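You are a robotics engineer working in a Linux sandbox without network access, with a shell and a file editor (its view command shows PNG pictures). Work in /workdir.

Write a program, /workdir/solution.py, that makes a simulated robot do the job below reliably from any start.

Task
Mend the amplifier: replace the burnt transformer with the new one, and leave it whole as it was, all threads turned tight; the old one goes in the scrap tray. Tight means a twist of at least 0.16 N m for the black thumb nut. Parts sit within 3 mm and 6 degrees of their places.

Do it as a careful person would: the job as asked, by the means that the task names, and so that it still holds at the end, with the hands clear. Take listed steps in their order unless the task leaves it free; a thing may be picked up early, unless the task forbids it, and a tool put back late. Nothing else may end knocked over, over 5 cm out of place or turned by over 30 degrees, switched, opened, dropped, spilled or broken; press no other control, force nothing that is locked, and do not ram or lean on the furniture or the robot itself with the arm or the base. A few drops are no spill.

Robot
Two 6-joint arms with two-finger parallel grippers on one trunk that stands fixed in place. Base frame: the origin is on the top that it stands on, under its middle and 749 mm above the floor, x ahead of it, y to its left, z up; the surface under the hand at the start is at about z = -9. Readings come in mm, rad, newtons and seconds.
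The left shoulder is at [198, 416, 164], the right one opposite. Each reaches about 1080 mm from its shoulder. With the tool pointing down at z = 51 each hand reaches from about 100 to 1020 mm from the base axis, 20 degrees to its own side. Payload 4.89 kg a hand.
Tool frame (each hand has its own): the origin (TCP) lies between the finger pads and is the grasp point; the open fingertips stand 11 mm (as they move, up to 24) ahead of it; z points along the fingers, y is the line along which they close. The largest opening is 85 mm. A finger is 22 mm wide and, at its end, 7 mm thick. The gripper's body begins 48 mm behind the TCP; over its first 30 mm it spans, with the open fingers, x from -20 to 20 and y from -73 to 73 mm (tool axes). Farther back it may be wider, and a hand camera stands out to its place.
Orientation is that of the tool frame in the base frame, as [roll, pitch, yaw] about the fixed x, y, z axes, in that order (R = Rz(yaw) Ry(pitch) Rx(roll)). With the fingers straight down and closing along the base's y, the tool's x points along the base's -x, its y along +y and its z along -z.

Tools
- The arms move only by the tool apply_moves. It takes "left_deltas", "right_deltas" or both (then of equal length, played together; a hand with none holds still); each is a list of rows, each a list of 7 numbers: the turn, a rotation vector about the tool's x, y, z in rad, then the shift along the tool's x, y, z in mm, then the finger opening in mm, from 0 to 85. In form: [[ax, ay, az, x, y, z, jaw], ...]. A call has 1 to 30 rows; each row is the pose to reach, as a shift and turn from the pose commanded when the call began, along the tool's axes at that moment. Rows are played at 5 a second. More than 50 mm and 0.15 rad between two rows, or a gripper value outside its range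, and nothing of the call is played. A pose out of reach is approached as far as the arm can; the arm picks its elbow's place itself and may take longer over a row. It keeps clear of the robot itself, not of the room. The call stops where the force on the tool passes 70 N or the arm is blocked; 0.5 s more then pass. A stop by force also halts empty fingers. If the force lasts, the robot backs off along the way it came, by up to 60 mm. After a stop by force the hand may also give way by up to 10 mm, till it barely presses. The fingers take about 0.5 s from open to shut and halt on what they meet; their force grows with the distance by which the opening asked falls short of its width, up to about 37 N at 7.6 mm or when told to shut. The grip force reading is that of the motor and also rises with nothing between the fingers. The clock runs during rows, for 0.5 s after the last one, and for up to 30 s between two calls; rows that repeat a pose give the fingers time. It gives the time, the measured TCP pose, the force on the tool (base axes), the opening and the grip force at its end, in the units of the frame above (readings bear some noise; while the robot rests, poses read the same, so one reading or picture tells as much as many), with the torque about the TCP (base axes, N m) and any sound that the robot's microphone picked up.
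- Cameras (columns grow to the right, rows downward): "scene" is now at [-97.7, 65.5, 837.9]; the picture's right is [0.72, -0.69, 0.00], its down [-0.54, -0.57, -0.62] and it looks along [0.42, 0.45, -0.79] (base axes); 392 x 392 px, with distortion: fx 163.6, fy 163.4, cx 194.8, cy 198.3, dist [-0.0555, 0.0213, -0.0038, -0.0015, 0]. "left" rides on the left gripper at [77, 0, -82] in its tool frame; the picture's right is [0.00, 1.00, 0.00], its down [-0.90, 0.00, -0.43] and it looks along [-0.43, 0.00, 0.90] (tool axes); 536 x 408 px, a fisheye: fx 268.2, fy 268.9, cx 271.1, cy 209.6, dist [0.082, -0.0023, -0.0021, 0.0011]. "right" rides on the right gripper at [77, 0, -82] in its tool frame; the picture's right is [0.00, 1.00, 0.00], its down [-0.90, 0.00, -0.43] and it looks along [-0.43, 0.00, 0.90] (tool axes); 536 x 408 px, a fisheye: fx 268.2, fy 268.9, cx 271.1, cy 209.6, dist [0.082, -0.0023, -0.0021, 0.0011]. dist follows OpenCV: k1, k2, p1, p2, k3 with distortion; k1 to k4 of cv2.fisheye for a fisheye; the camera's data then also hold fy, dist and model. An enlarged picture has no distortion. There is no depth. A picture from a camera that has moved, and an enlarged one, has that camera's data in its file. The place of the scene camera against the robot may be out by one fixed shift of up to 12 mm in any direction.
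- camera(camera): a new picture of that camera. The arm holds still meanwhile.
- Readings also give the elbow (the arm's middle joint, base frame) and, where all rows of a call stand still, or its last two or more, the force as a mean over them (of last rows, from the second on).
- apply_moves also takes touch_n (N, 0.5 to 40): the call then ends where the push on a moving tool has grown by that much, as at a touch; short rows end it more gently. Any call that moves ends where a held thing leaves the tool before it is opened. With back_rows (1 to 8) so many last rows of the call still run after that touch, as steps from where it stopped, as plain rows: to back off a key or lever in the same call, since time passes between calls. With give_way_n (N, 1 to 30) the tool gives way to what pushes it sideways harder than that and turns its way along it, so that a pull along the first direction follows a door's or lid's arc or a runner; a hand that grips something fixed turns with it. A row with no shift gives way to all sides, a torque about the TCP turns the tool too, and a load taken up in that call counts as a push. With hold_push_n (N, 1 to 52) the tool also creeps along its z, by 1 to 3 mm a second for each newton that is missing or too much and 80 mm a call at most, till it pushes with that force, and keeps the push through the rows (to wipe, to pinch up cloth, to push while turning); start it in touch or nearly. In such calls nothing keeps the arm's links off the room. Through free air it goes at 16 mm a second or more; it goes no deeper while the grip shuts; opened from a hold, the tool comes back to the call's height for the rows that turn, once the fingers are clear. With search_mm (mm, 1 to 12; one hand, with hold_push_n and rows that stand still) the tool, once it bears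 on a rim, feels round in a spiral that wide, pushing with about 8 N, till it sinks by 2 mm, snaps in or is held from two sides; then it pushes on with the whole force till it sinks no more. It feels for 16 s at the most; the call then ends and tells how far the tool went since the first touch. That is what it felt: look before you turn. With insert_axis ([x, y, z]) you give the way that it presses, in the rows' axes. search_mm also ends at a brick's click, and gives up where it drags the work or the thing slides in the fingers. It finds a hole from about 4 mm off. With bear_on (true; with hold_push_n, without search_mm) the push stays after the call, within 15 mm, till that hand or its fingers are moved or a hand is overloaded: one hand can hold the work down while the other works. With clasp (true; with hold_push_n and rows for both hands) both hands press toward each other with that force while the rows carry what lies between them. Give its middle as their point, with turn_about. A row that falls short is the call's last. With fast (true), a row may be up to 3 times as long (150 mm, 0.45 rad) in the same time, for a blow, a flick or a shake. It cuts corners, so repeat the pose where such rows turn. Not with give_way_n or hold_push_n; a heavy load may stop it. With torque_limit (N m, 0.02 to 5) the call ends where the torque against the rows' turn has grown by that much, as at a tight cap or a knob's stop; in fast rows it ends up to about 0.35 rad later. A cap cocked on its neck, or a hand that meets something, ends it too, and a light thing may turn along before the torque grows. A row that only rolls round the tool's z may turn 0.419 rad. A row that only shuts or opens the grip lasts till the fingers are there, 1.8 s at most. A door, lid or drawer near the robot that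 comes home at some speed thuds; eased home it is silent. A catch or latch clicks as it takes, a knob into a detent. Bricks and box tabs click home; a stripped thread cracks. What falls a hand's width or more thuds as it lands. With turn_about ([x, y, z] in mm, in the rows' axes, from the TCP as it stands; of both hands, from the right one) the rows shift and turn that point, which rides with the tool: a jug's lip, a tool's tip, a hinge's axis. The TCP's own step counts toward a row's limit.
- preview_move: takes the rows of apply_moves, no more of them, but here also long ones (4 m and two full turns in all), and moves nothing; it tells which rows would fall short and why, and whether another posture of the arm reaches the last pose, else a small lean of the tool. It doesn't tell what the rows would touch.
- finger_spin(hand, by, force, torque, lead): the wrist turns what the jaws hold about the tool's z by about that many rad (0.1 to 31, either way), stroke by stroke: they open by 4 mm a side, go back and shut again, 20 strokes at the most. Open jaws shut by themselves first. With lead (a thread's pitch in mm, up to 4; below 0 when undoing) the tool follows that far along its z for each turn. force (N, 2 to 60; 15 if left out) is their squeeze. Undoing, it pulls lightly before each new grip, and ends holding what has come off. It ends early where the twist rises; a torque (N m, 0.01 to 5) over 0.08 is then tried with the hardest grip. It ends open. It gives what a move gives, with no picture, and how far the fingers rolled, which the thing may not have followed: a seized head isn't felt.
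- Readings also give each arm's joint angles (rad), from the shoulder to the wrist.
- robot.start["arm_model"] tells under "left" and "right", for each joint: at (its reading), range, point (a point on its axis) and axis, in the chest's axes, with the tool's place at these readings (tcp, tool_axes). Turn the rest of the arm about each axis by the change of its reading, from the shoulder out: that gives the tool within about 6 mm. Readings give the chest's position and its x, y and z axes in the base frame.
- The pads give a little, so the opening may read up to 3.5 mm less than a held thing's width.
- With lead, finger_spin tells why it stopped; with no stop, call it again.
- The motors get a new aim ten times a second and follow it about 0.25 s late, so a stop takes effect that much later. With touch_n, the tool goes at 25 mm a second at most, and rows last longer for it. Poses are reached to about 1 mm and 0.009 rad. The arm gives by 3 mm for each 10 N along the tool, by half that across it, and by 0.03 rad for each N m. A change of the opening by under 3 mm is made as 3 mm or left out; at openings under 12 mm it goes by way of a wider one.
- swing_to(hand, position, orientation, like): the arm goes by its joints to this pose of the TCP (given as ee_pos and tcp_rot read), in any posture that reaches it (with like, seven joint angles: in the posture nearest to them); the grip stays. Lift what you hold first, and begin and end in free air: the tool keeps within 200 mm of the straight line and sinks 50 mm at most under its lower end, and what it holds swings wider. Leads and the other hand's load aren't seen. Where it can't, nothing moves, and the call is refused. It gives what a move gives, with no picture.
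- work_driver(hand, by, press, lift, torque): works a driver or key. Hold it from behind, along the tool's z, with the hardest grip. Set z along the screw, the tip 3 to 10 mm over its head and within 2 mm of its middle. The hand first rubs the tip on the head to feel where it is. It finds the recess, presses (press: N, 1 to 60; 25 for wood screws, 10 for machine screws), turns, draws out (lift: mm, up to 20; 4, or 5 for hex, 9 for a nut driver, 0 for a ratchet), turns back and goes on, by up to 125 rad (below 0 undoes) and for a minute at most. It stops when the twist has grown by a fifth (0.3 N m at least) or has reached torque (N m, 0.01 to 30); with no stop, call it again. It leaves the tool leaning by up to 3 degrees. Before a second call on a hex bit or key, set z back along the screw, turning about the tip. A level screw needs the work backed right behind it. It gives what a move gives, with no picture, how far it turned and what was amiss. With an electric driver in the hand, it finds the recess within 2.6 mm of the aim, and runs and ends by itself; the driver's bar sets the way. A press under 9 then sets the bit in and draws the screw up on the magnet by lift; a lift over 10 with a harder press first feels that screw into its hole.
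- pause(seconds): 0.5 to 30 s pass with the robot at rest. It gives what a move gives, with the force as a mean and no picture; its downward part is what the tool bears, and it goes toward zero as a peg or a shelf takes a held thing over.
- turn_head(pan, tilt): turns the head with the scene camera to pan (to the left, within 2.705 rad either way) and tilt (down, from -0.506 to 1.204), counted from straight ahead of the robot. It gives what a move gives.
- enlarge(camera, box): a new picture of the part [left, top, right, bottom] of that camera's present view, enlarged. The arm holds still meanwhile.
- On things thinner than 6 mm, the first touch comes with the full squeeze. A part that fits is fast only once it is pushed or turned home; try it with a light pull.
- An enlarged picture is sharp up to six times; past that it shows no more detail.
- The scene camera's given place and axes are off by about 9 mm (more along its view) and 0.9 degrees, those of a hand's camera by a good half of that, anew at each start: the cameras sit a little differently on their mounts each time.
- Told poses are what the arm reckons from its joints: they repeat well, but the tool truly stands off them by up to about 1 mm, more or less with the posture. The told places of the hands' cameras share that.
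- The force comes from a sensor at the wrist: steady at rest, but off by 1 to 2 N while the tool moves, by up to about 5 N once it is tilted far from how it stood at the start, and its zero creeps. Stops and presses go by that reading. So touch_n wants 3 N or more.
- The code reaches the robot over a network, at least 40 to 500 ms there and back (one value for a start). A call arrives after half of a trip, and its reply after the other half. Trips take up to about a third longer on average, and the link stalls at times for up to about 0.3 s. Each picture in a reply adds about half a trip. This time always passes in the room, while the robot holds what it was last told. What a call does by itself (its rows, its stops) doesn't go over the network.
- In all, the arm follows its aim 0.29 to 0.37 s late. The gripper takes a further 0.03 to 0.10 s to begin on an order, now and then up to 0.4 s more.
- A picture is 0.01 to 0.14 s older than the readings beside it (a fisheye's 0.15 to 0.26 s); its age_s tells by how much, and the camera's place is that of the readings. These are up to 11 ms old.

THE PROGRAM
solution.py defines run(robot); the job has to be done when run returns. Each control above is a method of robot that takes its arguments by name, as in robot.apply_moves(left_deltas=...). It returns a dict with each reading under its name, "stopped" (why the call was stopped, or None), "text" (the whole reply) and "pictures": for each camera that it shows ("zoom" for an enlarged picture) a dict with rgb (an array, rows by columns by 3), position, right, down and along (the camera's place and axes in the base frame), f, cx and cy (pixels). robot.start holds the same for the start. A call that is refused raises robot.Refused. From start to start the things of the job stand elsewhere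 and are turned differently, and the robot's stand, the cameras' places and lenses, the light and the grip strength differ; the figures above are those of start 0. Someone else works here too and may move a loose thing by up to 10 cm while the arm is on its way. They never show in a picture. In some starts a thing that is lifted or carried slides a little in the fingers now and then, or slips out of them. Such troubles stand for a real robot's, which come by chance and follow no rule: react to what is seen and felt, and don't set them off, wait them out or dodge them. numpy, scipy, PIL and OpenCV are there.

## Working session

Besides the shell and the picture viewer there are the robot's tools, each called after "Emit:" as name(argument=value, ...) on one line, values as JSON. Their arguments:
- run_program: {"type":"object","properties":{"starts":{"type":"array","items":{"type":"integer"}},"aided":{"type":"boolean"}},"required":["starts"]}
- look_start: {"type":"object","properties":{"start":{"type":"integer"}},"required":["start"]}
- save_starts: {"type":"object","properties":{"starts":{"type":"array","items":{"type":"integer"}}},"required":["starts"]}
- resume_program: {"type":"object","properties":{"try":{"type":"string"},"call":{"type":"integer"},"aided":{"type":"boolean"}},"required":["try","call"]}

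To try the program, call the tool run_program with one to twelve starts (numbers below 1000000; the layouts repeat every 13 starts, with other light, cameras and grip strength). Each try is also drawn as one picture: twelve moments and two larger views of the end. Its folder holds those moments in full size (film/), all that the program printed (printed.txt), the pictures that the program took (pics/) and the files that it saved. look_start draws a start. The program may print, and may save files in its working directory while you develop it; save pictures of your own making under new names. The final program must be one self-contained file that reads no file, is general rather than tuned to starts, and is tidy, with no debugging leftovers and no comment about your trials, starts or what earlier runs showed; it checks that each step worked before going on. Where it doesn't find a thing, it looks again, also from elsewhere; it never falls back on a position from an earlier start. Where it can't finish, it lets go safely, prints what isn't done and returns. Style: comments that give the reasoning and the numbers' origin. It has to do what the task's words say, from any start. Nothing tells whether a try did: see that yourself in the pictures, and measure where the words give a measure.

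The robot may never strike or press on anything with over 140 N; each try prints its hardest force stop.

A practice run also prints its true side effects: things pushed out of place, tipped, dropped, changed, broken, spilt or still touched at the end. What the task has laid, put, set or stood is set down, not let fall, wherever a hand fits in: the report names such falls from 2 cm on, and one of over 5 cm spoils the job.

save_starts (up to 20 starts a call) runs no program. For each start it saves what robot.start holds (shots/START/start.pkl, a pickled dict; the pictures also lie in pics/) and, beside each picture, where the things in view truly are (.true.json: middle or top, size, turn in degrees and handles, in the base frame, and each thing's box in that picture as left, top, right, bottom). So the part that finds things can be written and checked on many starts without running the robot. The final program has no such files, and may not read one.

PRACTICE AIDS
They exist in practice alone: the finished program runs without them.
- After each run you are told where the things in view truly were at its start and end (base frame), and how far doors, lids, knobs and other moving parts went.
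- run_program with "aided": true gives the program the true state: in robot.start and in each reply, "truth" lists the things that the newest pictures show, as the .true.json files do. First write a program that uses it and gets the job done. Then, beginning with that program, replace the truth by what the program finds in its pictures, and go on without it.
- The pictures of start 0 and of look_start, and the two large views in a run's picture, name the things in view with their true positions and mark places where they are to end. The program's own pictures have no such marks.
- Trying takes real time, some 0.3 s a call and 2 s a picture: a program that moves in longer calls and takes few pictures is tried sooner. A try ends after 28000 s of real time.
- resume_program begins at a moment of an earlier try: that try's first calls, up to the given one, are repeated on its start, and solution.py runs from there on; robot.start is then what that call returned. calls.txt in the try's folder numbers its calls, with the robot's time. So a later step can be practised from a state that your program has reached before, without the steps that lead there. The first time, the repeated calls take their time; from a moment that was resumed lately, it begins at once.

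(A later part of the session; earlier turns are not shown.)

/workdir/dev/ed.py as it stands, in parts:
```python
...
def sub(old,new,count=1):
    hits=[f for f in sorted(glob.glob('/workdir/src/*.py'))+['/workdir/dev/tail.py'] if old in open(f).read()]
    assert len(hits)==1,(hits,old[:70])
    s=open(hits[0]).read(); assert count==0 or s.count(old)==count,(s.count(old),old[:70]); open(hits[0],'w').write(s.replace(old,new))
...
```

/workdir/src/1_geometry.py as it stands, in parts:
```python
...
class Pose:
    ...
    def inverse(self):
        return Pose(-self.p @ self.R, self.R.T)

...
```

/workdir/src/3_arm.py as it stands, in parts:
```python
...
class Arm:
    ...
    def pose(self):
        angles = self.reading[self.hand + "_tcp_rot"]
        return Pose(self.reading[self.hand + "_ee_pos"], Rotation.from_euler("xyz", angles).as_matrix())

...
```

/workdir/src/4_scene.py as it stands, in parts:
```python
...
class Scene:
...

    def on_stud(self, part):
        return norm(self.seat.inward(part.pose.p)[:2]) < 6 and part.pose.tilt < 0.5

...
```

```bash
cd /workdir && sed -n 1,380p src/5_job.py
```

```text
# ---------------------------------------------------------------- moving and looking

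TOUCH = 4           # N: the least push that tells from the 2 N error of the moving sensor
SQUEEZE = 9         # the jaws press hardest from 7.6 mm on; no more, so empty jaws can't catch the stud


class Hand:
    """The working hand with its camera and its load."""

    def __init__(self, robot):
        self.robot = robot
        self.arm = Arm(robot, "left")
        self.scene = Scene(self.arm.base)
        self.mount = np.zeros(6)
        self.held = None        # the part in the fingers,
        self.hold = None        # and its body in the tool frame
        self.blocked = []       # grips at which the fingers met something
        self.tight = False      # whether the nut was last turned to its torque

    def load(self):
        return [self.hold.posed(self.arm.pose * self.hold.pose)] if self.held else []

    def hang(self, tool):
        """How far hand and load reach below the TCP."""
        balls = gripper_balls(self.arm.jaw, self.arm.jaw)
        lowest = (tool.outward(balls[:, :3])[:, 2] - balls[:, 3]).min()
        if self.held:
            lowest = min(lowest, self.hold.posed(tool * self.hold.pose).bounds()[0][2])
        return tool.p[2] - lowest

    def check_grip(self):
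        if self.held:
            part = self.held
            part.pose = self.arm.pose * self.hold.pose
            if self.arm.opening < self.arm.jaw + SQUEEZE / 2:
                self.held, part.pose, part.fallen = None, part.pose.at_height(self.scene.bench), True
                raise Hitch(f"the {part.name} slipped out of the fingers")

    def move(self, goal, **options):
        stopped = self.arm.move(goal, **options)
        self.check_grip()
        return stopped

    def route(self, goal):
        """Up, across and down: just over the stud and what is on it, or high over tall things."""
        scene, start = self.scene, self.arm.pose
        level = max(start.p[2], goal.p[2])
        if scene.seat:
            path = [start, *self.arm.path(start, goal, 20)]
            top = max(body.bounds()[1][2] for body in scene.others(self.held))
            level = max(level, top + max(self.hang(pose) for pose in path) + 6)
            gaps = scene.mapped(scene.headroom, np.array([pose.p for pose in path]))
            if gaps.min() < min(gaps[0], gaps[-1], 80) - 15:
                level = HIGH
        return [start.at_height(level), goal.at_height(level), goal]

    def travel(self, goal):
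        for waypoint in self.route(goal):
            if norm(waypoint.p - self.arm.pose.p) + 100 * abs(waypoint.R - self.arm.pose.R).max() > 1.5:
                if self.move(waypoint):
                    raise Hitch("the arm was stopped on its way")

    def settle(self, goal):
        """Take out what a long move has left over, which is about 1 mm."""
        for _ in range(3):
            if norm(goal.p - self.arm.pose.p) + 50 * abs(goal.R - self.arm.pose.R).max() > 0.4:
                self.move(goal, step=10)

    def view(self, picture, before):
        tool = self.arm.pose
        return View(picture, tool, self.mount, [Body(gripper_shape(self.arm.opening), tool), *before])

    def wide_view(self):
        return self.view(self.robot.camera(camera="left")["pictures"]["left"], self.load())

    def close_view(self, target, radius, before=()):
        """An enlarged picture round a point; `before` are bodies that may hide some of it."""
        self.arm.rest()
        lens = self.robot.start["pictures"]["left"]
        ray = (self.arm.pose * (CAMERA + self.mount[:3])).inward(target)
        angle, spread = np.arctan2(norm(ray[:2]), ray[2]), np.arctan2(radius, norm(ray))
        stretch = lens["dist"][0] * angle ** 2
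        size = np.array(lens["rgb"].shape[1::-1])
        middle = lens["f"] * angle * (1 + stretch) * unit(ray[:2]) + [lens["cx"], lens["cy"]]
        middle, half = np.clip(middle, 0, size), lens["f"] * spread * (1 + 3 * stretch)
        box = np.r_[np.maximum(middle - half, 0), np.minimum(middle + half, size)].round().tolist()
        return self.view(self.robot.enlarge(camera="left", box=box)["pictures"]["zoom"], before)

    def vantage(self, point):
        """A pose high enough to be safe anywhere, with the point well in view."""
        out = self.arm.outward(point)
        return Pose(self.arm.base + unit(out) * np.clip(norm(out) + 35, 260, 400) + HIGH * UP,
                    down(bearing(out), np.interp(norm(out), (365, 480), (STRAIGHT, 0))))

    def overhead(self, point):
        """A low pose with the camera about over the point; near the base the tool has to lean."""
        out = self.arm.outward(point)
        beyond = np.clip(self.scene.mapped(self.scene.headroom, point[None])[0] - 55, -10, 40)
        return Pose(point + beyond * unit(out) + 65 * UP, down(bearing(out), STRAIGHT * (norm(out) < 330)))

    def sweep(self, radius, bearings):
        views = []
        for angle in np.radians(bearings):
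            self.travel(Pose(self.arm.base + radius * heading(angle) + HIGH * UP, down(angle, 0.15)))
            views.append(self.wide_view())
        return views

    def outlooks(self, near):
        """Pictures to seek a thing in: first of where it was, then of all the bench, twice."""
        if near is None:
            yield self.scene.wide_views
        else:
            self.travel(self.vantage(near))
            yield [self.wide_view()]
        yield self.sweep(400, (-60, -30, 0, 30, 60))
        yield self.sweep(INNER, (75, 40, 5, -30, -65))

    def leads(self, postures, suits, near):
        """Places worth a close look, where a wide view has the edges and colours of a thing."""
        for views in self.outlooks(near):
            found = []
            for view in views:
                middle, half = (view.eye, 380) if len(views) > 1 else (near, 250)
                found += [guess for guess in guesses(view, postures(middle), half, 1.5, 6)
                          if self.scene.workable(guess.pose.p) and suits(view, guess)]
            for _ in range(4):
                if found:
                    place = max(found, key=lambda guess: guess.score).pose.p
                    found = [guess for guess in found if norm((guess.pose.p - place) * FLAT) > 25]
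                    yield place

    def high_view(self, place, radius, before=()):
        self.travel(self.vantage(place))
        return self.close_view(place + 10 * UP, radius, [*before, *self.load()])

    def chassis_view(self):
        """All of the chassis from over the stud, where the stack hides nothing."""
        self.travel(self.vantage(self.scene.seat.p))
        return self.close_view(self.scene.seat.outward(CHASSIS_MIDDLE), 165)

    def part_leads(self, part):
        scene, near = self.scene, part.pose and part.pose.p

        def postures(place):
            return scene.postures(part, place)[:1] + (scene.toppled(part, place, 0.8) if part.fallen else [])

        if part.fallen and norm(near - scene.seat.outward(CHASSIS_MIDDLE)) < 300:
            yield from scene.changes(part, self.chassis_view())
            yield scene.seat.p
        yield from self.leads(postures, partial(scene.is_part, part), near)

    def find_part(self, part):
        for place in self.part_leads(part):
            view = self.high_view(place, 45 + 0.7 * part.width, self.scene.others(part))
            body = self.scene.identify(part, view, place)
            if body and body.score > SURE and self.inspect(part, body):
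                return
        raise Unfinished(f"I can't find the {part.name}")

    def find_chassis(self, postures, near, rescale=0.0):
        """The best fit of the chassis in one of its `postures` at some place, or None."""
        for place in self.leads(postures, self.scene.is_chassis, near):
            view = self.high_view(place, 90)
            body = find_turn(find_round(view, postures(place), 25, LEVEL, rescale), [view], LEVEL, rescale)
            if body.score > SURE:
                return body
        return None

    def find_tray(self, near=None):
        """Find the one big red patch, and measure its outline from above."""
        scene = self.scene

        def patch(views):
            grid = scene.grid() + TRAY_WALL * UP
            red = np.any([scene.red(view, grid) & view.shown(grid) for view in views], 0)
            blobs, _ = cv2.findContours(cv2.medianBlur(red.astype(np.uint8), 5), cv2.RETR_EXTERNAL,
                                        cv2.CHAIN_APPROX_SIMPLE)
            for blob in sorted(blobs, key=cv2.contourArea, reverse=True):
                cell, sides, degrees = cv2.minAreaRect(blob)
                middle, sides = scene.grid()[0, 0] + CELL * np.r_[cell, 0], CELL * (np.array(sides) + 1)
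                if 95 < sides.min() and sides.max() < 210 and scene.workable(middle):   # it is about 150 by 130
                    return tray_body(middle, np.radians(degrees), *sides)
            return None

        for views in self.outlooks(near):
            rough = patch(views)
            if rough:
                self.travel(self.vantage(rough.pose.p))
                scene.tray = patch([self.wide_view()]) or rough
                return
        raise Unfinished("I can't find the scrap tray")

    def recheck_tray(self):
        """Look whether the tray still lies under the hand; if not, find it again."""
        scene, view = self.scene, self.wide_view()
        grid = level_grid(scene.tray.pose.p + TRAY_WALL * UP, 110, CELL)
        inside = (abs(scene.tray.inward(grid))[..., :2] < scene.tray.shape.boxes.max((0, 1))[:2] - 8).all(2)
        inside &= view.shown(grid)
        if (scene.bare(view, grid) & inside).sum() < 0.04 * inside.sum():
            return True
        self.find_tray(scene.tray.pose.p)
        return False

    def measure_stack(self, stack):
        """Measure the camera's mount, the parts' scale and the seat on the untouched stack."""
        scene, arm = self.scene, self.arm
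        top = stack.outward((scene.nut.level + scene.nut.height) * UP)
        out = unit(arm.outward(top))
        # One leaning view tells the camera's depth on its mount, rolled ones its shift across.
        poses = [Pose(top + 35 * out + 125 * UP, down(bearing(out), STRAIGHT))]
        for roll, beyond, aside, over in ((0, 70, 0, 70), (2.1, 10, 45, 70), (0, 0, 0, 45),
                                          (-2.1, 10, -45, 70), (0, 0, 0, 80)):
            poses.append(arm.rolled(top + beyond * out + aside * np.cross(UP, out) + over * UP, -UP, roll))
        views = []
        for pose in poses:
            self.travel(pose)
            views.append(self.close_view(top - 25 * UP, 75))
        stack, nut = calibrate(views, stack.shaped(scene.assembly(scene.stack[:2])), scene.nut.level + 0.7)

        # A touch on the nut ties the camera's heights to those of the fingertips.
        touch = arm.rolled(nut.outward(scene.nut.height * UP) + fingertip(0) * UP, -UP, 0)
        arm.grip(0)
        self.move(touch + 8 * UP)
        felt = self.move(touch + -4 * UP, step=1, touch_n=TOUCH)
        error = arm.pose.p[2] - touch.p[2]
        self.move(touch + 15 * UP)
        arm.grip(85)
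        if not felt or abs(error) > 3.5:
            raise Hitch("the nut isn't where it was seen")
        self.mount[2] -= error
        scene.scale, scene.seat = stack.scale, stack.pose + error * UP
        scene.bench = scene.seat.p[2] + FEET * scene.scale
        scene.old.pose, scene.disc.pose = scene.home(scene.old), scene.home(scene.disc)
        scene.nut.pose = nut.pose + error * UP

    def locate_chassis(self, pose=None):
        """Look at the seat and what is on it, from the given pose or from overhead.

        Tells if it was there. If not, it is sought, and then wants another such look.
        """
        scene, last = self.scene, self.scene.seat
        riders = [part for part in scene.parts if part is not self.held and scene.on_stud(part)]

        def postures(place):
            return [Body(scene.assembly(riders), Pose(place, last.R).at_height(last.p[2]), scene.scale)]

        self.travel(pose or self.overhead(last.p + STUD_TIP * UP))
        view = self.close_view(last.outward(np.array([15, 0, 15])), 70, self.load())
        body = find_turn(find_round(view, postures(last.p), 12, LEVEL), [view], LEVEL)
        stayed = body.score > SURE
        body = body if stayed else self.find_chassis(postures, last.p)
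        if body:
            scene.move_seat(body.pose, riders)
        return stayed

    def refit_seat(self, view, part):
        """If this body of a part sits on the stud, correct the seat by the same view."""
        scene = self.scene
        view.blockers[1:] = [part]
        body = Body(scene.assembly(scene.stack), Pose(part.pose.p, scene.seat.R).at_height(scene.seat.p[2]), scene.scale)
        body = find_turn(body, [view], (1, 1, 0, 0, 0), within=21)
        if body.score > SURE:
            scene.move_seat(body.pose, scene.stack)

    def inspect(self, part, guess):
        """Measure a part from two close views. Tells if it was about where the guess has it."""
        scene = self.scene
        middle = guess.outward(part.height / 2 * UP)
        out = self.arm.outward(middle)

        def look(pose):
            self.travel(self.raised_clear(pose, part))
            return self.close_view(middle, 30 + 0.7 * part.width, scene.others(part))

        pose = self.overhead(middle * FLAT + max(guess.bounds()[1][2], scene.bench + 45 * part.fallen) * UP)
        first = look(pose)
        heights = range(-24, 25, 6) if part.fallen else [0]     # a view from high up tells the height poorly
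        postures = [guess.posed(guess.pose + z * UP) for z in heights] + scene.postures(part, middle)
        body = find_round(first, postures, 15, LOOSE)
        if body.score < SURE:
            return False
        second = look(Pose(pose.p - 40 * unit(out) - 15 * UP, down(bearing(out), 0.25 * (norm(out) < INNER))))
        body = part.measure(body, [first, second])
        if body is None or not -4 < body.bounds()[0][2] - scene.bench < 65:
            return False
        part.pose, part.fallen = body.pose, body.pose.tilt > 0.3
        if norm((part.pose.p - scene.seat.p) * FLAT) < 25 and not part.fallen:
            self.refit_seat(first, body)
        return True

    def raised_clear(self, pose, part):
        """The pose, or the nearest one above it where the open hand is clear of everything known."""
        while self.scene.clearance(pose, 85, part)[0] < 5:
            pose = pose + 5 * UP
        return pose

    def locate(self, part):
        """Find how a part lies now."""
        scene = self.scene
        if part in scene.stack:
            if not (self.locate_chassis() or self.locate_chassis()):
                raise Unfinished("I can't find the amplifier")
        elif not self.inspect(part, scene.body(part)):
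            # One that was left on the stud has most likely been moved with the whole amplifier.
            if scene.on_stud(part) and not part.fallen:
                self.locate_chassis()
                if self.inspect(part, scene.body(part)):
                    return
            part.fallen = True
            self.find_part(part)

    def check_hold(self, view=None):
        """Look whether the part has slid or swung in the fingers. Tells if it could be made out."""
        (body,), part = self.load(), self.held
        pivot, hinge = body.outward(part.band * UP), self.arm.pose.R[:, 1]
        view = view or self.close_view(pivot, 10 + 0.9 * part.width)
        score = view.agreement(body)
        # First a little, then as far as it can go: a transformer may swing till its plug hangs down.
        for step, swings in (0.7, 0.1 * np.arange(-3, 4)), (1.4, 0.15 * np.arange(-11, 12)):
            if score < max(0.85 * self.hold.score, SURE):
                postures = [body.posed(Pose(pivot + drop * UP, turn(swing * hinge)) * (body.pose + -pivot))
                            for drop in 2 * step * np.arange(-6, 5) for swing in swings]
                best = best_fit([body, *guesses(view, postures, 15 * step, step, 1)[:4]], [view],
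                                (*LOOSE, 0.1 * part.keyed), reach=1 + 1.5 * step)
                if best.score > max(score + 0.05, 0.8 * SURE):
                    self.hold, score = best.posed(self.arm.pose.inverse() * best.pose), best.score
        self.check_grip()
        return score > 0.8 * SURE


# ---------------------------------------------------------------- the job

TIGHT = 0.24        # N m: half as much again as the 0.16 asked for, to cover the sensor's error
TRIES = 8
LEANS = (-0.6, 1.15)    # beyond these the camera or the wrist would meet the bench


class Job(Hand):
    """The steps of the repair."""

    def choose(self, part, options):
        """Of (cost, tool poses, result) the cheapest whose poses are within reach.

        Tight spots cost more but aren't ruled out, since the hand goes into them by feel.
        """
        ranked = []
        for cost, poses, result in options:
            roll = max(abs(self.arm.roll(pose)) for pose in poses)
            known, unknown = np.min([self.scene.clearance(pose, self.gape(part), part) for pose in poses], 0)
            if roll < ROLL_LIMIT and known > -6 and self.arm.forearm(poses[0])[2] > self.scene.bench + 110:
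                cost += 0.1 * roll ** 2 + max(0, 3 - known) + 4 * max(0, -known) + 0.2 * max(0, 10 - unknown)
                cost += 10 * sum(norm(poses[0].p - pose.p) < 6 and abs(poses[0].R[:, 1] @ pose.R[:, 1]) > 0.9
                                 for pose in self.blocked)
                ranked.append((cost, poses, result))
        for _, poses, result in sorted(ranked, key=lambda option: option[0])[:60]:
            if all(self.arm.reaches(self.route(pose)) for pose in poses):
                return result
        return None

    def gape(self, part):
        """The jaws' opening round a part: 5 mm a side, several times the error of its place."""
        return part.width * self.scene.scale + 10

    def grasps(self, part):
        """Ways to take a part by its rim: a cost, the angle from the plug to the camera, the
        tool's lean from the part's axis, and the tool's pose in the part's frame."""
        body = self.scene.body(part)
        middle, up = part.band * body.scale * UP, UP @ part.pose.R
        room = part.pose.outward(middle)[2] - body.shaped(part.shape.round()).bounds()[0][2] - part.bite
        level = bearing(up) * (np.sin(part.pose.tilt) > 0.3)     # a tilted part has only one level diameter
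        for spin in wrap(level + np.arange(16) * np.pi / 8):
            plumb = np.arctan2(-up @ heading(spin), up[2])
            for slant in (0, 0.25, STRAIGHT, 0.6) + (-0.3, -0.6, 0.9, 1.15) * int(part.pose.tilt > 0.3):
                lean = wrap(slant + plumb * (part.pose.tilt > 0.3))
                axes = down(spin + np.pi, lean)
                # A slanting finger's corner hangs lower than its middle, so a thin part is taken by that corner.
                aside = np.clip(16 * np.sin(slant), -6, 6) * (not part.keyed)
                depth = min((room - (11 - abs(aside)) * abs(np.sin(slant))) / np.cos(slant), 12)
                over_plug = part.keyed and abs(np.sin(spin)) > 0.75
                # A shallow grip on a transformer clears its plug and whatever is low beside it.
```

```bash
cd /workdir && sed -n 381,760p src/5_job.py; cat build; cat dev/tail.py; cat hs; cat lg
```

```text
                for cost, depth in [(0, depth)] * (not over_plug) + [(4, -2)] * (part.keyed and not over_plug * slant):
                    back = fingertip(part.width * body.scale) - depth
                    yield cost, spin, lean, Pose(middle - axes @ [-aside, 0, back], axes)

    def reach_round(self, part, grasp):
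        """Bring the open fingers down beside the part, after a last look from just above."""
        scene, body = self.scene, self.scene.body(part)
        if grasp is None:
            raise Unfinished(f"I can't get the fingers round the {part.name}")
        low, high = body.bounds()
        self.travel(self.raised_clear(part.pose * grasp + (high - low + 8) * UP, part))
        view = self.close_view(body.outward(part.band * UP), 12 + 0.9 * part.width, scene.others(part))
        body, = fit([body], [view], (*(LEVEL if part.pose.tilt < 0.3 else LOOSE), 0.05 * part.keyed))
        if body.score < 0.8 * SURE:
            raise Hitch(f"the {part.name} is no longer where it was")
        part.pose = body.pose
        self.arm.grip(self.gape(part))
        self.move(part.pose * grasp, step=5, touch_n=2 * TOUCH)
        if norm(self.arm.pose.p - (part.pose * grasp).p) > 2.5:
            self.blocked.append(part.pose * grasp)
            raise Hitch(f"the fingers didn't get down beside the {part.name}")
        self.settle(part.pose * grasp)

    def take(self, part):
        """Close on the part, and note how it sits in the fingers."""
        scene = self.scene
        width = part.width * scene.scale
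        self.arm.grip(width - SQUEEZE)
        if abs(self.arm.opening - width) > 4:
            raise Hitch(f"the fingers didn't close on the {part.name}")
        body = scene.body(part)
        view = self.close_view(body.outward(part.band * UP), 10 + 0.9 * part.width)
        # Its height is known now, so its size in this picture is the yardstick for later slides.
        body, = fit([body], [view], (*LEVEL, 0.05 * part.keyed), rescale=0.02 * (part.pose.tilt == 0))
        self.held, self.hold = part, body.posed(self.arm.pose.inverse() * body.pose)
        scene.stack = [other for other in scene.stack if other is not part]

    def lift(self):
        """Lift the part clear of the stud or of what is round it, minding the pull."""
        scene, part, start = self.scene, self.held, self.held.pose
        rise = scene.seat.p[2] + STUD_TIP * scene.scale + 4 - self.load()[0].bounds()[0][2]
        # A transformer weighs under 5 N, and a pull of 7 N more would begin to lift the chassis.
        if rise > 1 and self.move(self.arm.pose + rise * UP, step=5, touch_n=7 + 5 * part.keyed):
            self.set_down(start)
            raise Hitch(f"the {part.name} doesn't come free")

    def pick(self, part, grasp):
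        self.reach_round(part, grasp)
        self.take(part)
        self.lift()

    def tool_for(self, pose):
        return pose * self.hold.pose.inverse()

    def lower(self, pose, force=TOUCH):
        """Lower the held part till it touches; gives how far over `pose` that was."""
        goal = self.tool_for(pose)
        if self.arm.pose.p[2] < goal.p[2] + 5 or not self.move(goal + 3 * UP, step=3, touch_n=force):
            self.move(goal + -6 * UP, step=1, touch_n=force)
        return self.arm.pose.p[2] - goal.p[2]

    def release(self):
        """Open a little, rise clear of the part, and open fully with the next move."""
        self.held = None
        if self.arm.opening > self.arm.jaw + 1.5:
            self.arm.grip(self.arm.opening + 12)
        self.move(self.arm.pose + 45 * UP, step=20)
        self.arm.jaw = 85.0

    def set_down(self, pose):
        """Lower the held part till it rests, and let go."""
        surface = self.hold.posed(pose).bounds()[0][2]
        # An early touch may be false, or come from a part that has slid, or from something in the way.
        if abs(self.lower(pose)) > 4.5 and abs(self.lower(pose, 2 * TOUCH)) > 4.5 and self.check_hold():
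            if abs(self.load()[0].bounds()[0][2] - surface) > 4.5:
                raise Hitch(f"the {self.held.name} didn't come to rest where it should")
        self.held.fallen |= self.held.pose.tilt > 0.3
        self.release()

    def stances(self, spot):
        """Options to stand the held part on a spot, turned any way and as upright as the hand can lean for."""
        upright = np.arctan2(self.hold.pose.axis[0], -self.hold.pose.axis[2])
        for lean in np.clip(upright, *LEANS), -0.3, 0, STRAIGHT, 0.8:
            for yaw in np.arange(24) * np.pi / 12:
                pose = self.hold.posed(Pose(spot, down(yaw, lean)) * self.hold.pose).resting(spot).pose
                yield 20 * pose.tilt, [self.tool_for(pose)], pose

    def bring_over(self, spot):
        """Carry the held part over a spot; gives the pose to set it down in, or None."""
        for _ in range(3):
            pose = self.choose(self.held, self.stances(spot))
            if pose is None:
                break
            self.travel(self.route(self.tool_for(pose))[1])
            self.check_hold()
            if (pose.inverse() * self.held.pose).tilt < 0.15:
                return pose
        return None

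    def park(self):
        """Set the held part down on a spot that is seen to be bare."""
        scene, part = self.scene, self.held
        for spot in scene.free_spots(part):
            pose = self.bring_over(spot)
            if pose:
                view, grid = self.wide_view(), level_grid(spot, part.width / 2 + 12, 2)
                if (view.shown(grid) & ~scene.bare(view, grid)).mean() < 0.04:
                    self.set_down(pose)
                    return
        raise Unfinished(f"there is no free spot for the {part.name}")

    def easy_grasp(self, part):
        """The grip that is nearest to the part's axis, which lets a toppled part be stood up most."""
        return self.choose(part, ((cost + 2 * abs(lean) + 4 * abs(lean - np.clip(lean, *LEANS)), [part.pose * grasp], grasp)
                                  for cost, _, lean, grasp in self.grasps(part)))

    def plumb_grasp(self, nut):
        """A grip along the stud, for turning the nut."""
        nut.pose = nut.pose.levelled()
        return self.choose(nut, ((0, [nut.pose * grasp], grasp) for _, _, lean, grasp in self.grasps(nut) if not lean))

    def clear_away(self, part):
        """Take a part off the stud, or from where it lies, and park it."""
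        if part is self.scene.nut and self.scene.on_stud(part):
            self.unscrew()
        else:
            self.pick(part, self.easy_grasp(part))
        self.park()

    def spin_nut(self, grasp, way):
        """One go of turning the nut on (1) or off (-1) its thread, whose pitch is 1 mm."""
        stopped = self.arm.spin(by=31 * way, lead=way, force=15 if way > 0 else 30,
                                torque=TIGHT if way > 0 else 2 * TIGHT)
        self.scene.nut.pose = Pose((self.arm.pose * grasp.inverse()).p)
        return stopped

    def unscrew(self):
        scene, nut = self.scene, self.scene.nut
        self.tight = False
        # The fingers are centred anew for each go; off centre they would walk the chassis along.
        for _ in range(5):
            grasp = self.plumb_grasp(nut)
            self.reach_round(nut, grasp)
            scene.stack = [part for part in scene.stack if part is not nut]
            if "come off" in self.spin_nut(grasp, -1):
                self.take(nut)
                self.lift()
                return
            self.release()
        raise Hitch("the nut didn't come off")

    def scrap(self, part):
        """Set the part down in the tray. With a leaning grip the arm reaches a tray close to its base too."""
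        options = ((cost + abs(spin) + 4 * abs(lean - STRAIGHT), [part.pose * grasp], grasp)
                   for cost, spin, lean, grasp in self.grasps(part))
        self.pick(part, self.choose(part, options))
        for _ in range(3):
            pose = self.bring_over(self.scene.tray.pose.p + TRAY_FLOOR * UP)
            if pose and self.recheck_tray():
                self.set_down(pose)
                return
        raise Hitch("the tray can't be reached with this grip")

    def build_in(self, part):
        """Put a part on the stud. If no grip suits both places, stand it somewhere handier first."""
        scene = self.scene
        home = scene.home(part)
        if part.fallen:
            options = ()
        elif part.keyed:    # the plug toward the camera, so that it is seen with its socket
            options = ((2 * abs(spin) + 4 * lean, [part.pose * grasp, home * grasp], grasp)
                       for cost, spin, lean, grasp in self.grasps(part) if abs(spin) < 1 and not cost)
        else:
            options = ((0, [part.pose * grasp], grasp) for _, _, lean, grasp in self.grasps(part) if not lean)
        grasp = self.choose(part, (option for option in options
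                                   if scene.clearance(option[1][0], self.gape(part), part)[0] > 0))
        if grasp is None:
            self.clear_away(part)
            return
        self.pick(part, grasp)
        self.over_stud()
        if part is scene.nut:
            self.start_nut()
        else:
            self.slide_on()

    def place_on_stud(self):
        """Where the held part belongs. A round one is turned as suits the wrist."""
        home = self.scene.home(self.held)
        if self.held.keyed:
            return home
        tool = self.arm.rolled(home.p, -UP, 0)
        return Pose(home.p, turn((tool * self.hold.pose).yaw * UP))

    def over_stud(self):
        """Look at the stud from beside it, where the load doesn't hide it, then line up over its tip."""
        scene = self.scene
        over = (STUD_TIP - self.held.level) * scene.scale
        for _ in range(3):
            tool = self.tool_for(self.place_on_stud()) + (over + 10) * UP
            aside = max((side * tool.R[:, 1] for side in (-45, 45)),
                        key=lambda shift: -abs(norm(self.arm.outward(tool.p + shift)) - 380))
            if self.locate_chassis(tool + (aside + 15 * tool.R[:, 0]) * FLAT):
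                if not self.check_hold() or self.held.pose.tilt > 0.2:
                    raise Hitch(f"the {self.held.name} has swung in the fingers")
                self.move(self.tool_for(self.place_on_stud()) + (over + 8) * UP)
                self.settle(self.tool_for(self.place_on_stud()) + (over + 3) * UP)
                return
        raise Hitch("the stud doesn't show clearly")

    def feel_for_stud(self):
        """Feel round on the stud's tip till the part's hole drops over it."""
        self.arm.play([self.arm.pose] * 2, hold_push_n=6, search_mm=3, insert_axis=(-UP @ self.arm.pose.R).tolist())
        self.check_grip()

    def slide_on(self):
        """Lower a transformer or the disc down the stud, and let go once it is seated."""
        scene, part = self.scene, self.held
        home, over = self.place_on_stud(), (STUD_TIP - part.level) * scene.scale
        if self.move(self.tool_for(home) + (over - 5) * UP, step=1.5, touch_n=10):
            self.feel_for_stud()
        for attempt in range(3):
            if part.keyed:
                # Halt with the plug just over the socket's rim and line the two up in one picture.
                self.move(self.tool_for(home) + 11 * UP, step=5, touch_n=2 * TOUCH)
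                view = self.close_view(home.outward(np.array([20, 0, 20])), 62)
                self.check_hold(view)
                load, = fit(self.load(), [view], (1, 1, 0, 0, 0, 0.03))
                self.hold.pose = self.arm.pose.inverse() * load.pose
                self.refit_seat(view, load)
                home = self.place_on_stud()
                self.settle(self.tool_for(home) + 11 * UP)
            self.lower(home, TOUCH + 2 * attempt)
            self.check_hold()
            if scene.seated(part):
                break
        self.release()

    def start_nut(self):
        """Stand the nut on the stud's tip and give it its first turns."""
        nut = self.held
        self.lower(self.place_on_stud() + (STUD_TIP - nut.level - 1) * UP, 1.5 * TOUCH)
        self.held = None
        self.tight = "torque asked for" in self.spin_nut(self.hold.pose.inverse(), 1)
        self.release()

    def tighten(self):
        """Turn the nut on till the wrist feels the torque."""
        # The stud has six turns of thread to go through, and a call makes two or three.
        for _ in range(4):
            grasp = self.plumb_grasp(self.scene.nut)
            self.reach_round(self.scene.nut, grasp)
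            self.tight = "torque asked for" in self.spin_nut(grasp, 1)
            self.release()
            if self.tight:
                return True
        return False

    def screw_on(self, nut):
        """A nut that jams above its seat, or never comes tight, is taken off to be started anew."""
        if not self.scene.on_stud(nut):
            self.build_in(nut)
        elif self.tight or nut.pose.tilt > 0.15 or not self.tighten():
            self.clear_away(nut)

    def let_go(self):
        """Get back to an empty, open hand in free air."""
        if self.held:
            self.lift()
            self.park()
        else:
            self.release()

    def achieve(self, part, done, action):
        """Act till a fresh look shows the part as it should be."""
        why = "it didn't end up in its place"
        for attempt in range(TRIES + 1):
            try:
                if self.held or self.arm.jaw < 85:
                    self.let_go()
                self.locate(part)
                if done(part):
                    return
                if attempt < TRIES:
                    action(part)
            except Hitch as hitch:
                why = hitch
        raise Unfinished(f"{TRIES} goes at the {part.name} failed: {why}")

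    def find_things(self):
        scene, arm = self.scene, self.arm
        # The right hand waits high up by its own base, clear of the left arm and of the room.
        other = Arm(self.robot, "right")
        other.move(other.pose.at_height(max(other.pose.p[2], HIGH + 30)))
        other.move(Pose(other.base + INNER * heading(0.7) + (HIGH + 30) * UP, other.pose.R))
        scene.wide_views = self.sweep(340, (55, 18, -18, -55))
        shape = scene.assembly(scene.stack)

        def sizes(place):
            return [Body(shape, Pose(place).at_height(scene.bench - FEET), scale) for scale in (0.93, 0.99, 1.05, 1.11)]

        stack = None
        for attempt in range(3):
            stack = self.find_chassis(sizes, stack and stack.pose.p, rescale=0.05)
            if stack is None:
                raise Unfinished("I can't find the amplifier")
            try:
                self.measure_stack(stack)
                break
            except Hitch:
                self.mount[:] = 0
                if attempt == 2:
                    raise
        scene.map_bench()
        scene.untouched = self.chassis_view(), scene.seat
        self.find_part(scene.new)
        self.find_tray()
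        scene.map_bench()

    def fit_part(self, part):
        self.achieve(part, self.scene.seated, self.build_in)
        self.scene.stack.append(part)

    def fit_nut(self):
        self.achieve(self.scene.nut, lambda nut: self.tight and self.scene.seated(nut), self.screw_on)

    def steps(self):
        scene = self.scene
        return [("finding the things", self.find_things),
                ("taking off the nut", lambda: self.achieve(scene.nut, scene.parked, self.clear_away)),
                ("taking off the disc", lambda: self.achieve(scene.disc, scene.parked, self.clear_away)),
                ("scrapping the burnt transformer", lambda: self.achieve(scene.old, scene.in_tray, self.scrap)),
                ("fitting the new transformer", lambda: self.fit_part(scene.new)),
                ("putting the disc back", lambda: self.fit_part(scene.disc)),
                ("tightening the nut", self.fit_nut)]

    def withdraw(self):
        """Put down whatever is still held, at worst right where it is, and lift the hand clear."""
        try:
            self.let_go()
        except (Hitch, Unfinished):
            if self.held:
                self.arm.move(self.arm.pose.at_height(self.scene.bench), step=4, touch_n=TOUCH)
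            self.release()
        self.arm.move(self.arm.pose.at_height(max(self.arm.pose.p[2], 200)))


def run(robot):
    job = Job(robot)
    steps = job.steps()
    try:
        while steps:
            steps[0][1]()
            steps.pop(0)
        print("The amplifier is mended and the burnt transformer is in the scrap tray.")
    except (Unfinished, Hitch, robot.Refused) as trouble:
        print(f"Stopped: {trouble}. Not done: {', '.join(name for name, _ in steps)}.")
    finally:
        job.withdraw()
#!/bin/bash
cd /workdir; cat src/[1-9]*.py > solution.py; [ "$1" = final ] || cat dev/tail.py >> solution.py
[ "$1" = inject ] && sed -i "s/^INJECT = 0.0/INJECT = ${2:-0.3}/" solution.py
[ -f "$1" ] && cat $1 >> solution.py
python3 -m py_compile solution.py && wc -l solution.py


# ======================= DEV INSTRUMENTATION =======================
import functools, pickle, time, traceback
np.set_printoptions(precision=2, suppress=True, linewidth=200)
_log = open('log.txt', 'w'); _J = []; _depth = [0]; _views = []; _T = {}
def say(*a): print('%6.1f' % (_J[0].arm.reading['time'] if _J else 0), ' ' * _depth[0] + ' '.join(map(_s, a)), file=_log, flush=True)
def _s(x):
    if isinstance(x, Pose): return '[%.1f %.1f %.1f y%.1f t%.1f]' % (*x.p, np.degrees(x.yaw), np.degrees(x.tilt))
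    if isinstance(x, Body): return '%s s%.3f q%.2f' % (_s(x.pose), x.scale, x.score)
    if isinstance(x, Part): return x.name.split()[0]
    if isinstance(x, View): return 'V%d' % x.n
    if isinstance(x, (list, tuple)): return '(' + ' '.join(map(_s, x[:3])) + ')'
    if isinstance(x, float): return '%.2f' % x
    if callable(x) or hasattr(x, '__next__'): return '.'
    return str(x)
def _trace(owner, name, enter=True, after=None):
    f = getattr(owner, name)
    @functools.wraps(f)
    def g(self, *a, **k):
        if enter: say('>', name, *a[:2])
        _depth[0] += 1
        try: r = f(self, *a, **k)
        except (Hitch, Unfinished) as e:
            if not getattr(e, 'told', 0): say('!!', type(e).__name__, e); e.told = 1
            raise
        finally: _depth[0] -= 1
        if r is not None or after: say('<', name, r if r is not None else '', *(after(self, *a) if after else ()))
        return r
    setattr(owner, name, g)
_N = {'burnt': 'burnt transformer', 'new': 'new transformer', 'clamp': 'clamp disc', 'thumb': 'black thumb nut'}
def _true(p):
    t = _T.get(_N[p.name.split()[0]])
    return 'TRUE %s y%s t%s z%s' % (t['centre'], t['yaw'], t['tilt'], t['foot_top_z']) if t else ''
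for n in 'find_part find_chassis park clear_away scrap build_in feel_for_stud slide_on start_nut tighten let_go withdraw'.split():
    if hasattr(Job, n): _trace(Job, n)
for n in 'lower choose recheck_tray reach_round set_down over_stud measure_stack achieve'.split(): _trace(Job, n, False)
_trace(Job, 'locate', False, lambda j, p: (p.pose, _true(p)))
_trace(Job, 'locate_chassis', False, lambda j, *a: (j.scene.seat,))
_trace(Job, 'refit_seat', False, lambda j, *a: (j.scene.seat,))
_trace(Job, 'find_tray', False, lambda j, *a: (j.scene.tray, 2 * j.scene.tray.shape.boxes.max((0, 1))[:2]))
_trace(Job, 'find_things', False, lambda j, *a: (j.scene.seat, j.scene.scale, j.mount[:3], np.degrees(j.mount[3:]), 'bench', j.scene.bench, 'nut', j.scene.seat.inward(j.scene.nut.pose.p) / j.scene.scale))
_trace(Job, 'take', False, lambda j, *a: (j.hold, 'w/s', j.arm.opening / j.scene.scale))
_trace(Job, 'check_hold', False, lambda j, *a: (j.hold, 'world', j.held.pose))
_fr = find_round
def find_round(view, *a, **k):
    b = _fr(view, *a, **k); say('recognise', view, b); _views[view.n]['fits'] = [_plain(b)]; return b
_tr = triangulate
def triangulate(body, views):
    b = _tr(body, views); say('triang', views, b); return b
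_ms = Part.measure
def _msr(self, body, views):
    b = _ms(self, body, views)
    for v in views: _views[v.n]['fits'] = [_plain(b)] if b else []
    return b
Part.measure = _msr
_fit = fit
def _plain(b): return dict(shape=vars(b.shape), p=b.pose.p, R=b.pose.R, scale=b.scale, score=b.score)
def fit(bodies, views, *a, **k):
    r = _fit(bodies, views, *a, **k)
    if traceback.extract_stack(limit=2)[0].name in ('reach_round', 'slide_on'): say('fit', views, r)
    for v in views: _views[v.n]['fits'] = [_plain(b) for b in r]; _views[v.n]['mount'] = v.mount.copy()
    return r
_view = Job.view
def _v(self, picture, before):
    v = _view(self, picture, before); v.n = len(_views)
    _views.append(dict(pic=picture, p=v.tool.p, R=v.tool.R, mount=v.mount.copy(), blockers=[_plain(b) for b in v.blockers], fits=[], truth=dict(_T)))
    return v
Job.view = _v
class _Spy:
    def __init__(s, r): s.r = r; s.start = r.start; s.Refused = r.Refused
    def __getattr__(s, n):
        def call(**k):
            r = getattr(s.r, n)(**k)
            for t in r.get('truth', []):
                if 'centre' in t: _T[t['name']] = t
            x = ' | '.join(l for l in r['text'].split('\n') if not l.startswith(('time', 'left_', 'right_', 'chest', 'head', 'left joints', 'right joints', 'stops so far')))
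            if n in ('apply_moves', 'finger_spin', 'swing_to') and x: say('  ~', n, x[:330].replace('the force on the tool changed by as much as was asked', 'TOUCH'), r['left_ee_pos'], r['left_ft_force'], r['left_grip_width'])
            return r
        return call
INJECT = 0.0
_drop = {'armed': False, 'rng': None}
_ach = Job.achieve
def _a(self, *a):
    _drop['armed'] = True; return _ach(self, *a)
Job.achieve = _a
_play = Arm.play
def _p(self, poses, **o):
    if INJECT and _J and _J[0].held and _drop['armed'] and not o and norm((poses[-1].p - self.pose.p) * FLAT) > 30:
        if _drop['rng'] is None: _drop['rng'] = np.random.default_rng(int(self.robot.start['pictures']['left']['rgb'].sum()))
        far = norm((np.array([p.p for p in poses]) - _J[0].scene.seat.p) * FLAT)
        hit = np.flatnonzero((_drop['rng'].random(len(poses)) < INJECT) & (far < 130))
        if len(hit):
            _drop['armed'] = False; rows = self.rows(poses + [poses[-1]] * 2)
            for r in rows['left_deltas'][hit[0]:]: r[6] = min(85, r[6] + 25)
            self.reading = self.robot.apply_moves(**rows); say('INJECTED'); _play(self, [self.pose] * 3); self.reading['stopped'] = 'left'; return 'left'
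    return _play(self, poses, **o)
Arm.play = _p
_fp = Job.find_part
def _f(self, part):
    try: _fp(self, part)
    finally: say('FOUND', part, part.pose, _true(part), 'seatxy', self.scene.seat.inward(np.array(_T[_N[part.name.split()[0]]]['centre']))[:2] if _T else '')
Job.find_part = _f
_init = Job.__init__
def _i(self, robot): _init(self, robot); _J.append(self)
Job.__init__ = _i
_run = run
def run(robot):
    try: _run(_Spy(robot))
    except Exception: say(traceback.format_exc()); print(traceback.format_exc()[-400:])
    finally:
        say('END cpu %.0f' % time.process_time(), 'views', len(_views)); pickle.dump(_views, open('views.pkl', 'wb'))
#!/bin/bash
# hitches and step sequence of each run in a batch
for d in /workdir/runs/$1_*; do r=$(basename $d); echo "== $r: $(./lg $r | grep -E '> (clear_away|scrap|build_in|find_part|find_chassis|tighten|feel)|!!' | sed -E 's/^ *[0-9.]+ +//; s/> clear_away /C./; s/> scrap burnt/S/; s/> build_in /B./; s/> find_(part )?([a-z]+).*/?\2/; s/> tighten/T/; s/> feel_for_stud/feel/; s/!! (Hitch|Unfinished) (.*)/[\2]/; s/ out of the fingers//; s/the //g' | tr '\n' ' ')"; done
#!/bin/bash
sed -E 's/apply_moves stopped in row ([0-9]*) \(left hand\): /R\1 /; s/; the commanded pose[^(]*/ /; s/ +/ /g' /workdir/runs/$1/log.txt | cut -c1-${2:-170}
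```

```bash
cd /workdir && cat ed.py dev/ed.py 2>/dev/null | head -40; ./py - <<'E'
from ed import *
sub('''    def on_stud(self, part):''','''    def move_seat(self, seat, riders):
        """Note a new place of the chassis, and take along the parts that sit on it."""
        for part in riders:
            part.pose = seat * self.seat.inverse() * part.pose
        self.seat = seat

    def on_stud(self, part):''')
sub("rescale=0.02 * (part.pose.tilt == 0))","rescale=0.02 * (part.pose.tilt < 0.1))")
E
cat > dev/lint.py <<'E'
import ast,sys,builtins,glob
src=''.join(open(f).read() for f in sorted(glob.glob('/workdir/src/[1-9]*.py')))
t=ast.parse(src)
defined=set(dir(builtins)); attrs=set(); usedattr={}; usedname={}
for n in ast.walk(t):
    if isinstance(n,(ast.FunctionDef,ast.ClassDef)): defined.add(n.name); attrs.add(n.name)
    if isinstance(n,ast.arg): defined.add(n.arg)
    if isinstance(n,ast.alias): defined.add((n.asname or n.name))
    if isinstance(n,ast.ExceptHandler) and n.name: defined.add(n.name)
    if isinstance(n,ast.Name):
        if isinstance(n.ctx,ast.Store): defined.add(n.id)
        else: usedname.setdefault(n.id,n.lineno)
    if isinstance(n,ast.Attribute):
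        if isinstance(n.ctx,ast.Store): attrs.add(n.attr)
        elif not (isinstance(n.value,ast.Name) and n.value.id in ('np','cv2','Rotation')): usedattr.setdefault(n.attr,n.lineno)
import numpy as np
known=set(dir(np.ndarray))|set(dir(list))|set(dir(dict))|set(dir(str))|set('norm as_matrix as_rotvec magnitude start apply_moves preview_move pause finger_spin camera enlarge Refused x'.split())
print('undefined names',{k:v for k,v in usedname.items() if k not in defined})
print('undefined attrs',{k:v for k,v in usedattr.items() if k not in attrs|known})
print('unused defs',[a for a in attrs if a not in usedattr and a not in usedname and not a.startswith('__')])
print('unused globals',[x.id for n in t.body if isinstance(n,ast.Assign) for x in ast.walk(n) if isinstance(x,ast.Name) and isinstance(x.ctx,ast.Store) and x.id not in usedname])
for f in ast.walk(t):
    if isinstance(f,ast.FunctionDef):
        st={x.id for x in ast.walk(f) if isinstance(x,ast.Name) and isinstance(x.ctx,ast.Store)}|{a.arg for a in f.args.args}
        ld={x.id for x in ast.walk(f) if isinstance(x,ast.Name) and isinstance(x.ctx,ast.Load)}
        u=st-ld-{'_','self'}
        if u: print('unused in',f.name,u)
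print('long lines',[(i+1,len(l)) for i,l in enumerate(src.split('\n')) if len(l)>120])
E
./py dev/lint.py; ./build
```

```text
import glob
def sub(old,new,count=1):
    hits=[f for f in sorted(glob.glob('/workdir/src/*.py'))+['/workdir/dev/tail.py'] if old in open(f).read()]
    assert len(hits)==1,(hits,old[:70])
    s=open(hits[0]).read(); assert count==0 or s.count(old)==count,(s.count(old),old[:70]); open(hits[0],'w').write(s.replace(old,new))
def between(a,b,new):
    hits=[f for f in sorted(glob.glob('/workdir/src/*.py')) if a in open(f).read()]
    assert len(hits)==1,(hits,a)
    s=open(hits[0]).read(); assert s.count(a)==1,a; i=s.index(a); j=s.index(b,i+1) if b else len(s); open(hits[0],'w').write(s[:i]+new+s[j:])
undefined names {}
undefined attrs {}
unused defs ['run']
unused globals []
unused in find_things {'arm'}
long lines [(1176, 121), (1410, 124)]
1767 solution.py
```

Emit:
run_program(starts=[125], aided=true)

```text
start 125: the program ran to its end; ended at 792 s after 441 calls; force stops 0; side effects: none; picture: runs/024_start125/film.png
truly, at the start (base frame, mm): amplifier chassis middle [194.0, 685.0, 22.0], turned -34.0 degrees; new transformer middle [225.0, 444.0, 9.0], turned -74.0 degrees; clamp disc middle [153.0, 723.0, 38.0], turned -34.0 degrees; black thumb nut middle [153.0, 723.0, 51.0], turned 157.0 degrees; burnt transformer middle [163.0, 717.0, 19.0], turned -34.0 degrees; scrap tray top [279.0, 284.0, -1.0], turned 96.0 degrees; amplifier leaflet middle [568.0, 524.0, 125.0], turned -86.0 degrees; scrap tray middle [279.0, 284.0, 7.0], turned -84.0 degrees
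truly, at the end (base frame, mm): amplifier chassis middle [194.0, 684.0, 22.0], turned -33.0 degrees; new transformer middle [162.0, 715.0, 19.0], turned -33.0 degrees; clamp disc middle [152.0, 721.0, 38.0], turned -35.0 degrees; black thumb nut middle [152.0, 722.0, 50.0], turned -97.0 degrees; burnt transformer middle [280.0, 283.0, 13.0], turned -179.0 degrees; scrap tray top [279.0, 284.0, -1.0], turned 96.0 degrees; dimmer switch middle [261.0, -388.0, 21.0], turned -81.0 degrees; blue battery middle [260.0, -463.0, 12.0], turned -85.0 degrees; lantern deck middle [384.0, -500.0, 11.0], turned -76.0 degrees; blue battery middle [259.0, -533.0, 12.0], turned 81.0 degrees
The amplifier is mended and the burnt transformer is in the scrap tray.
```

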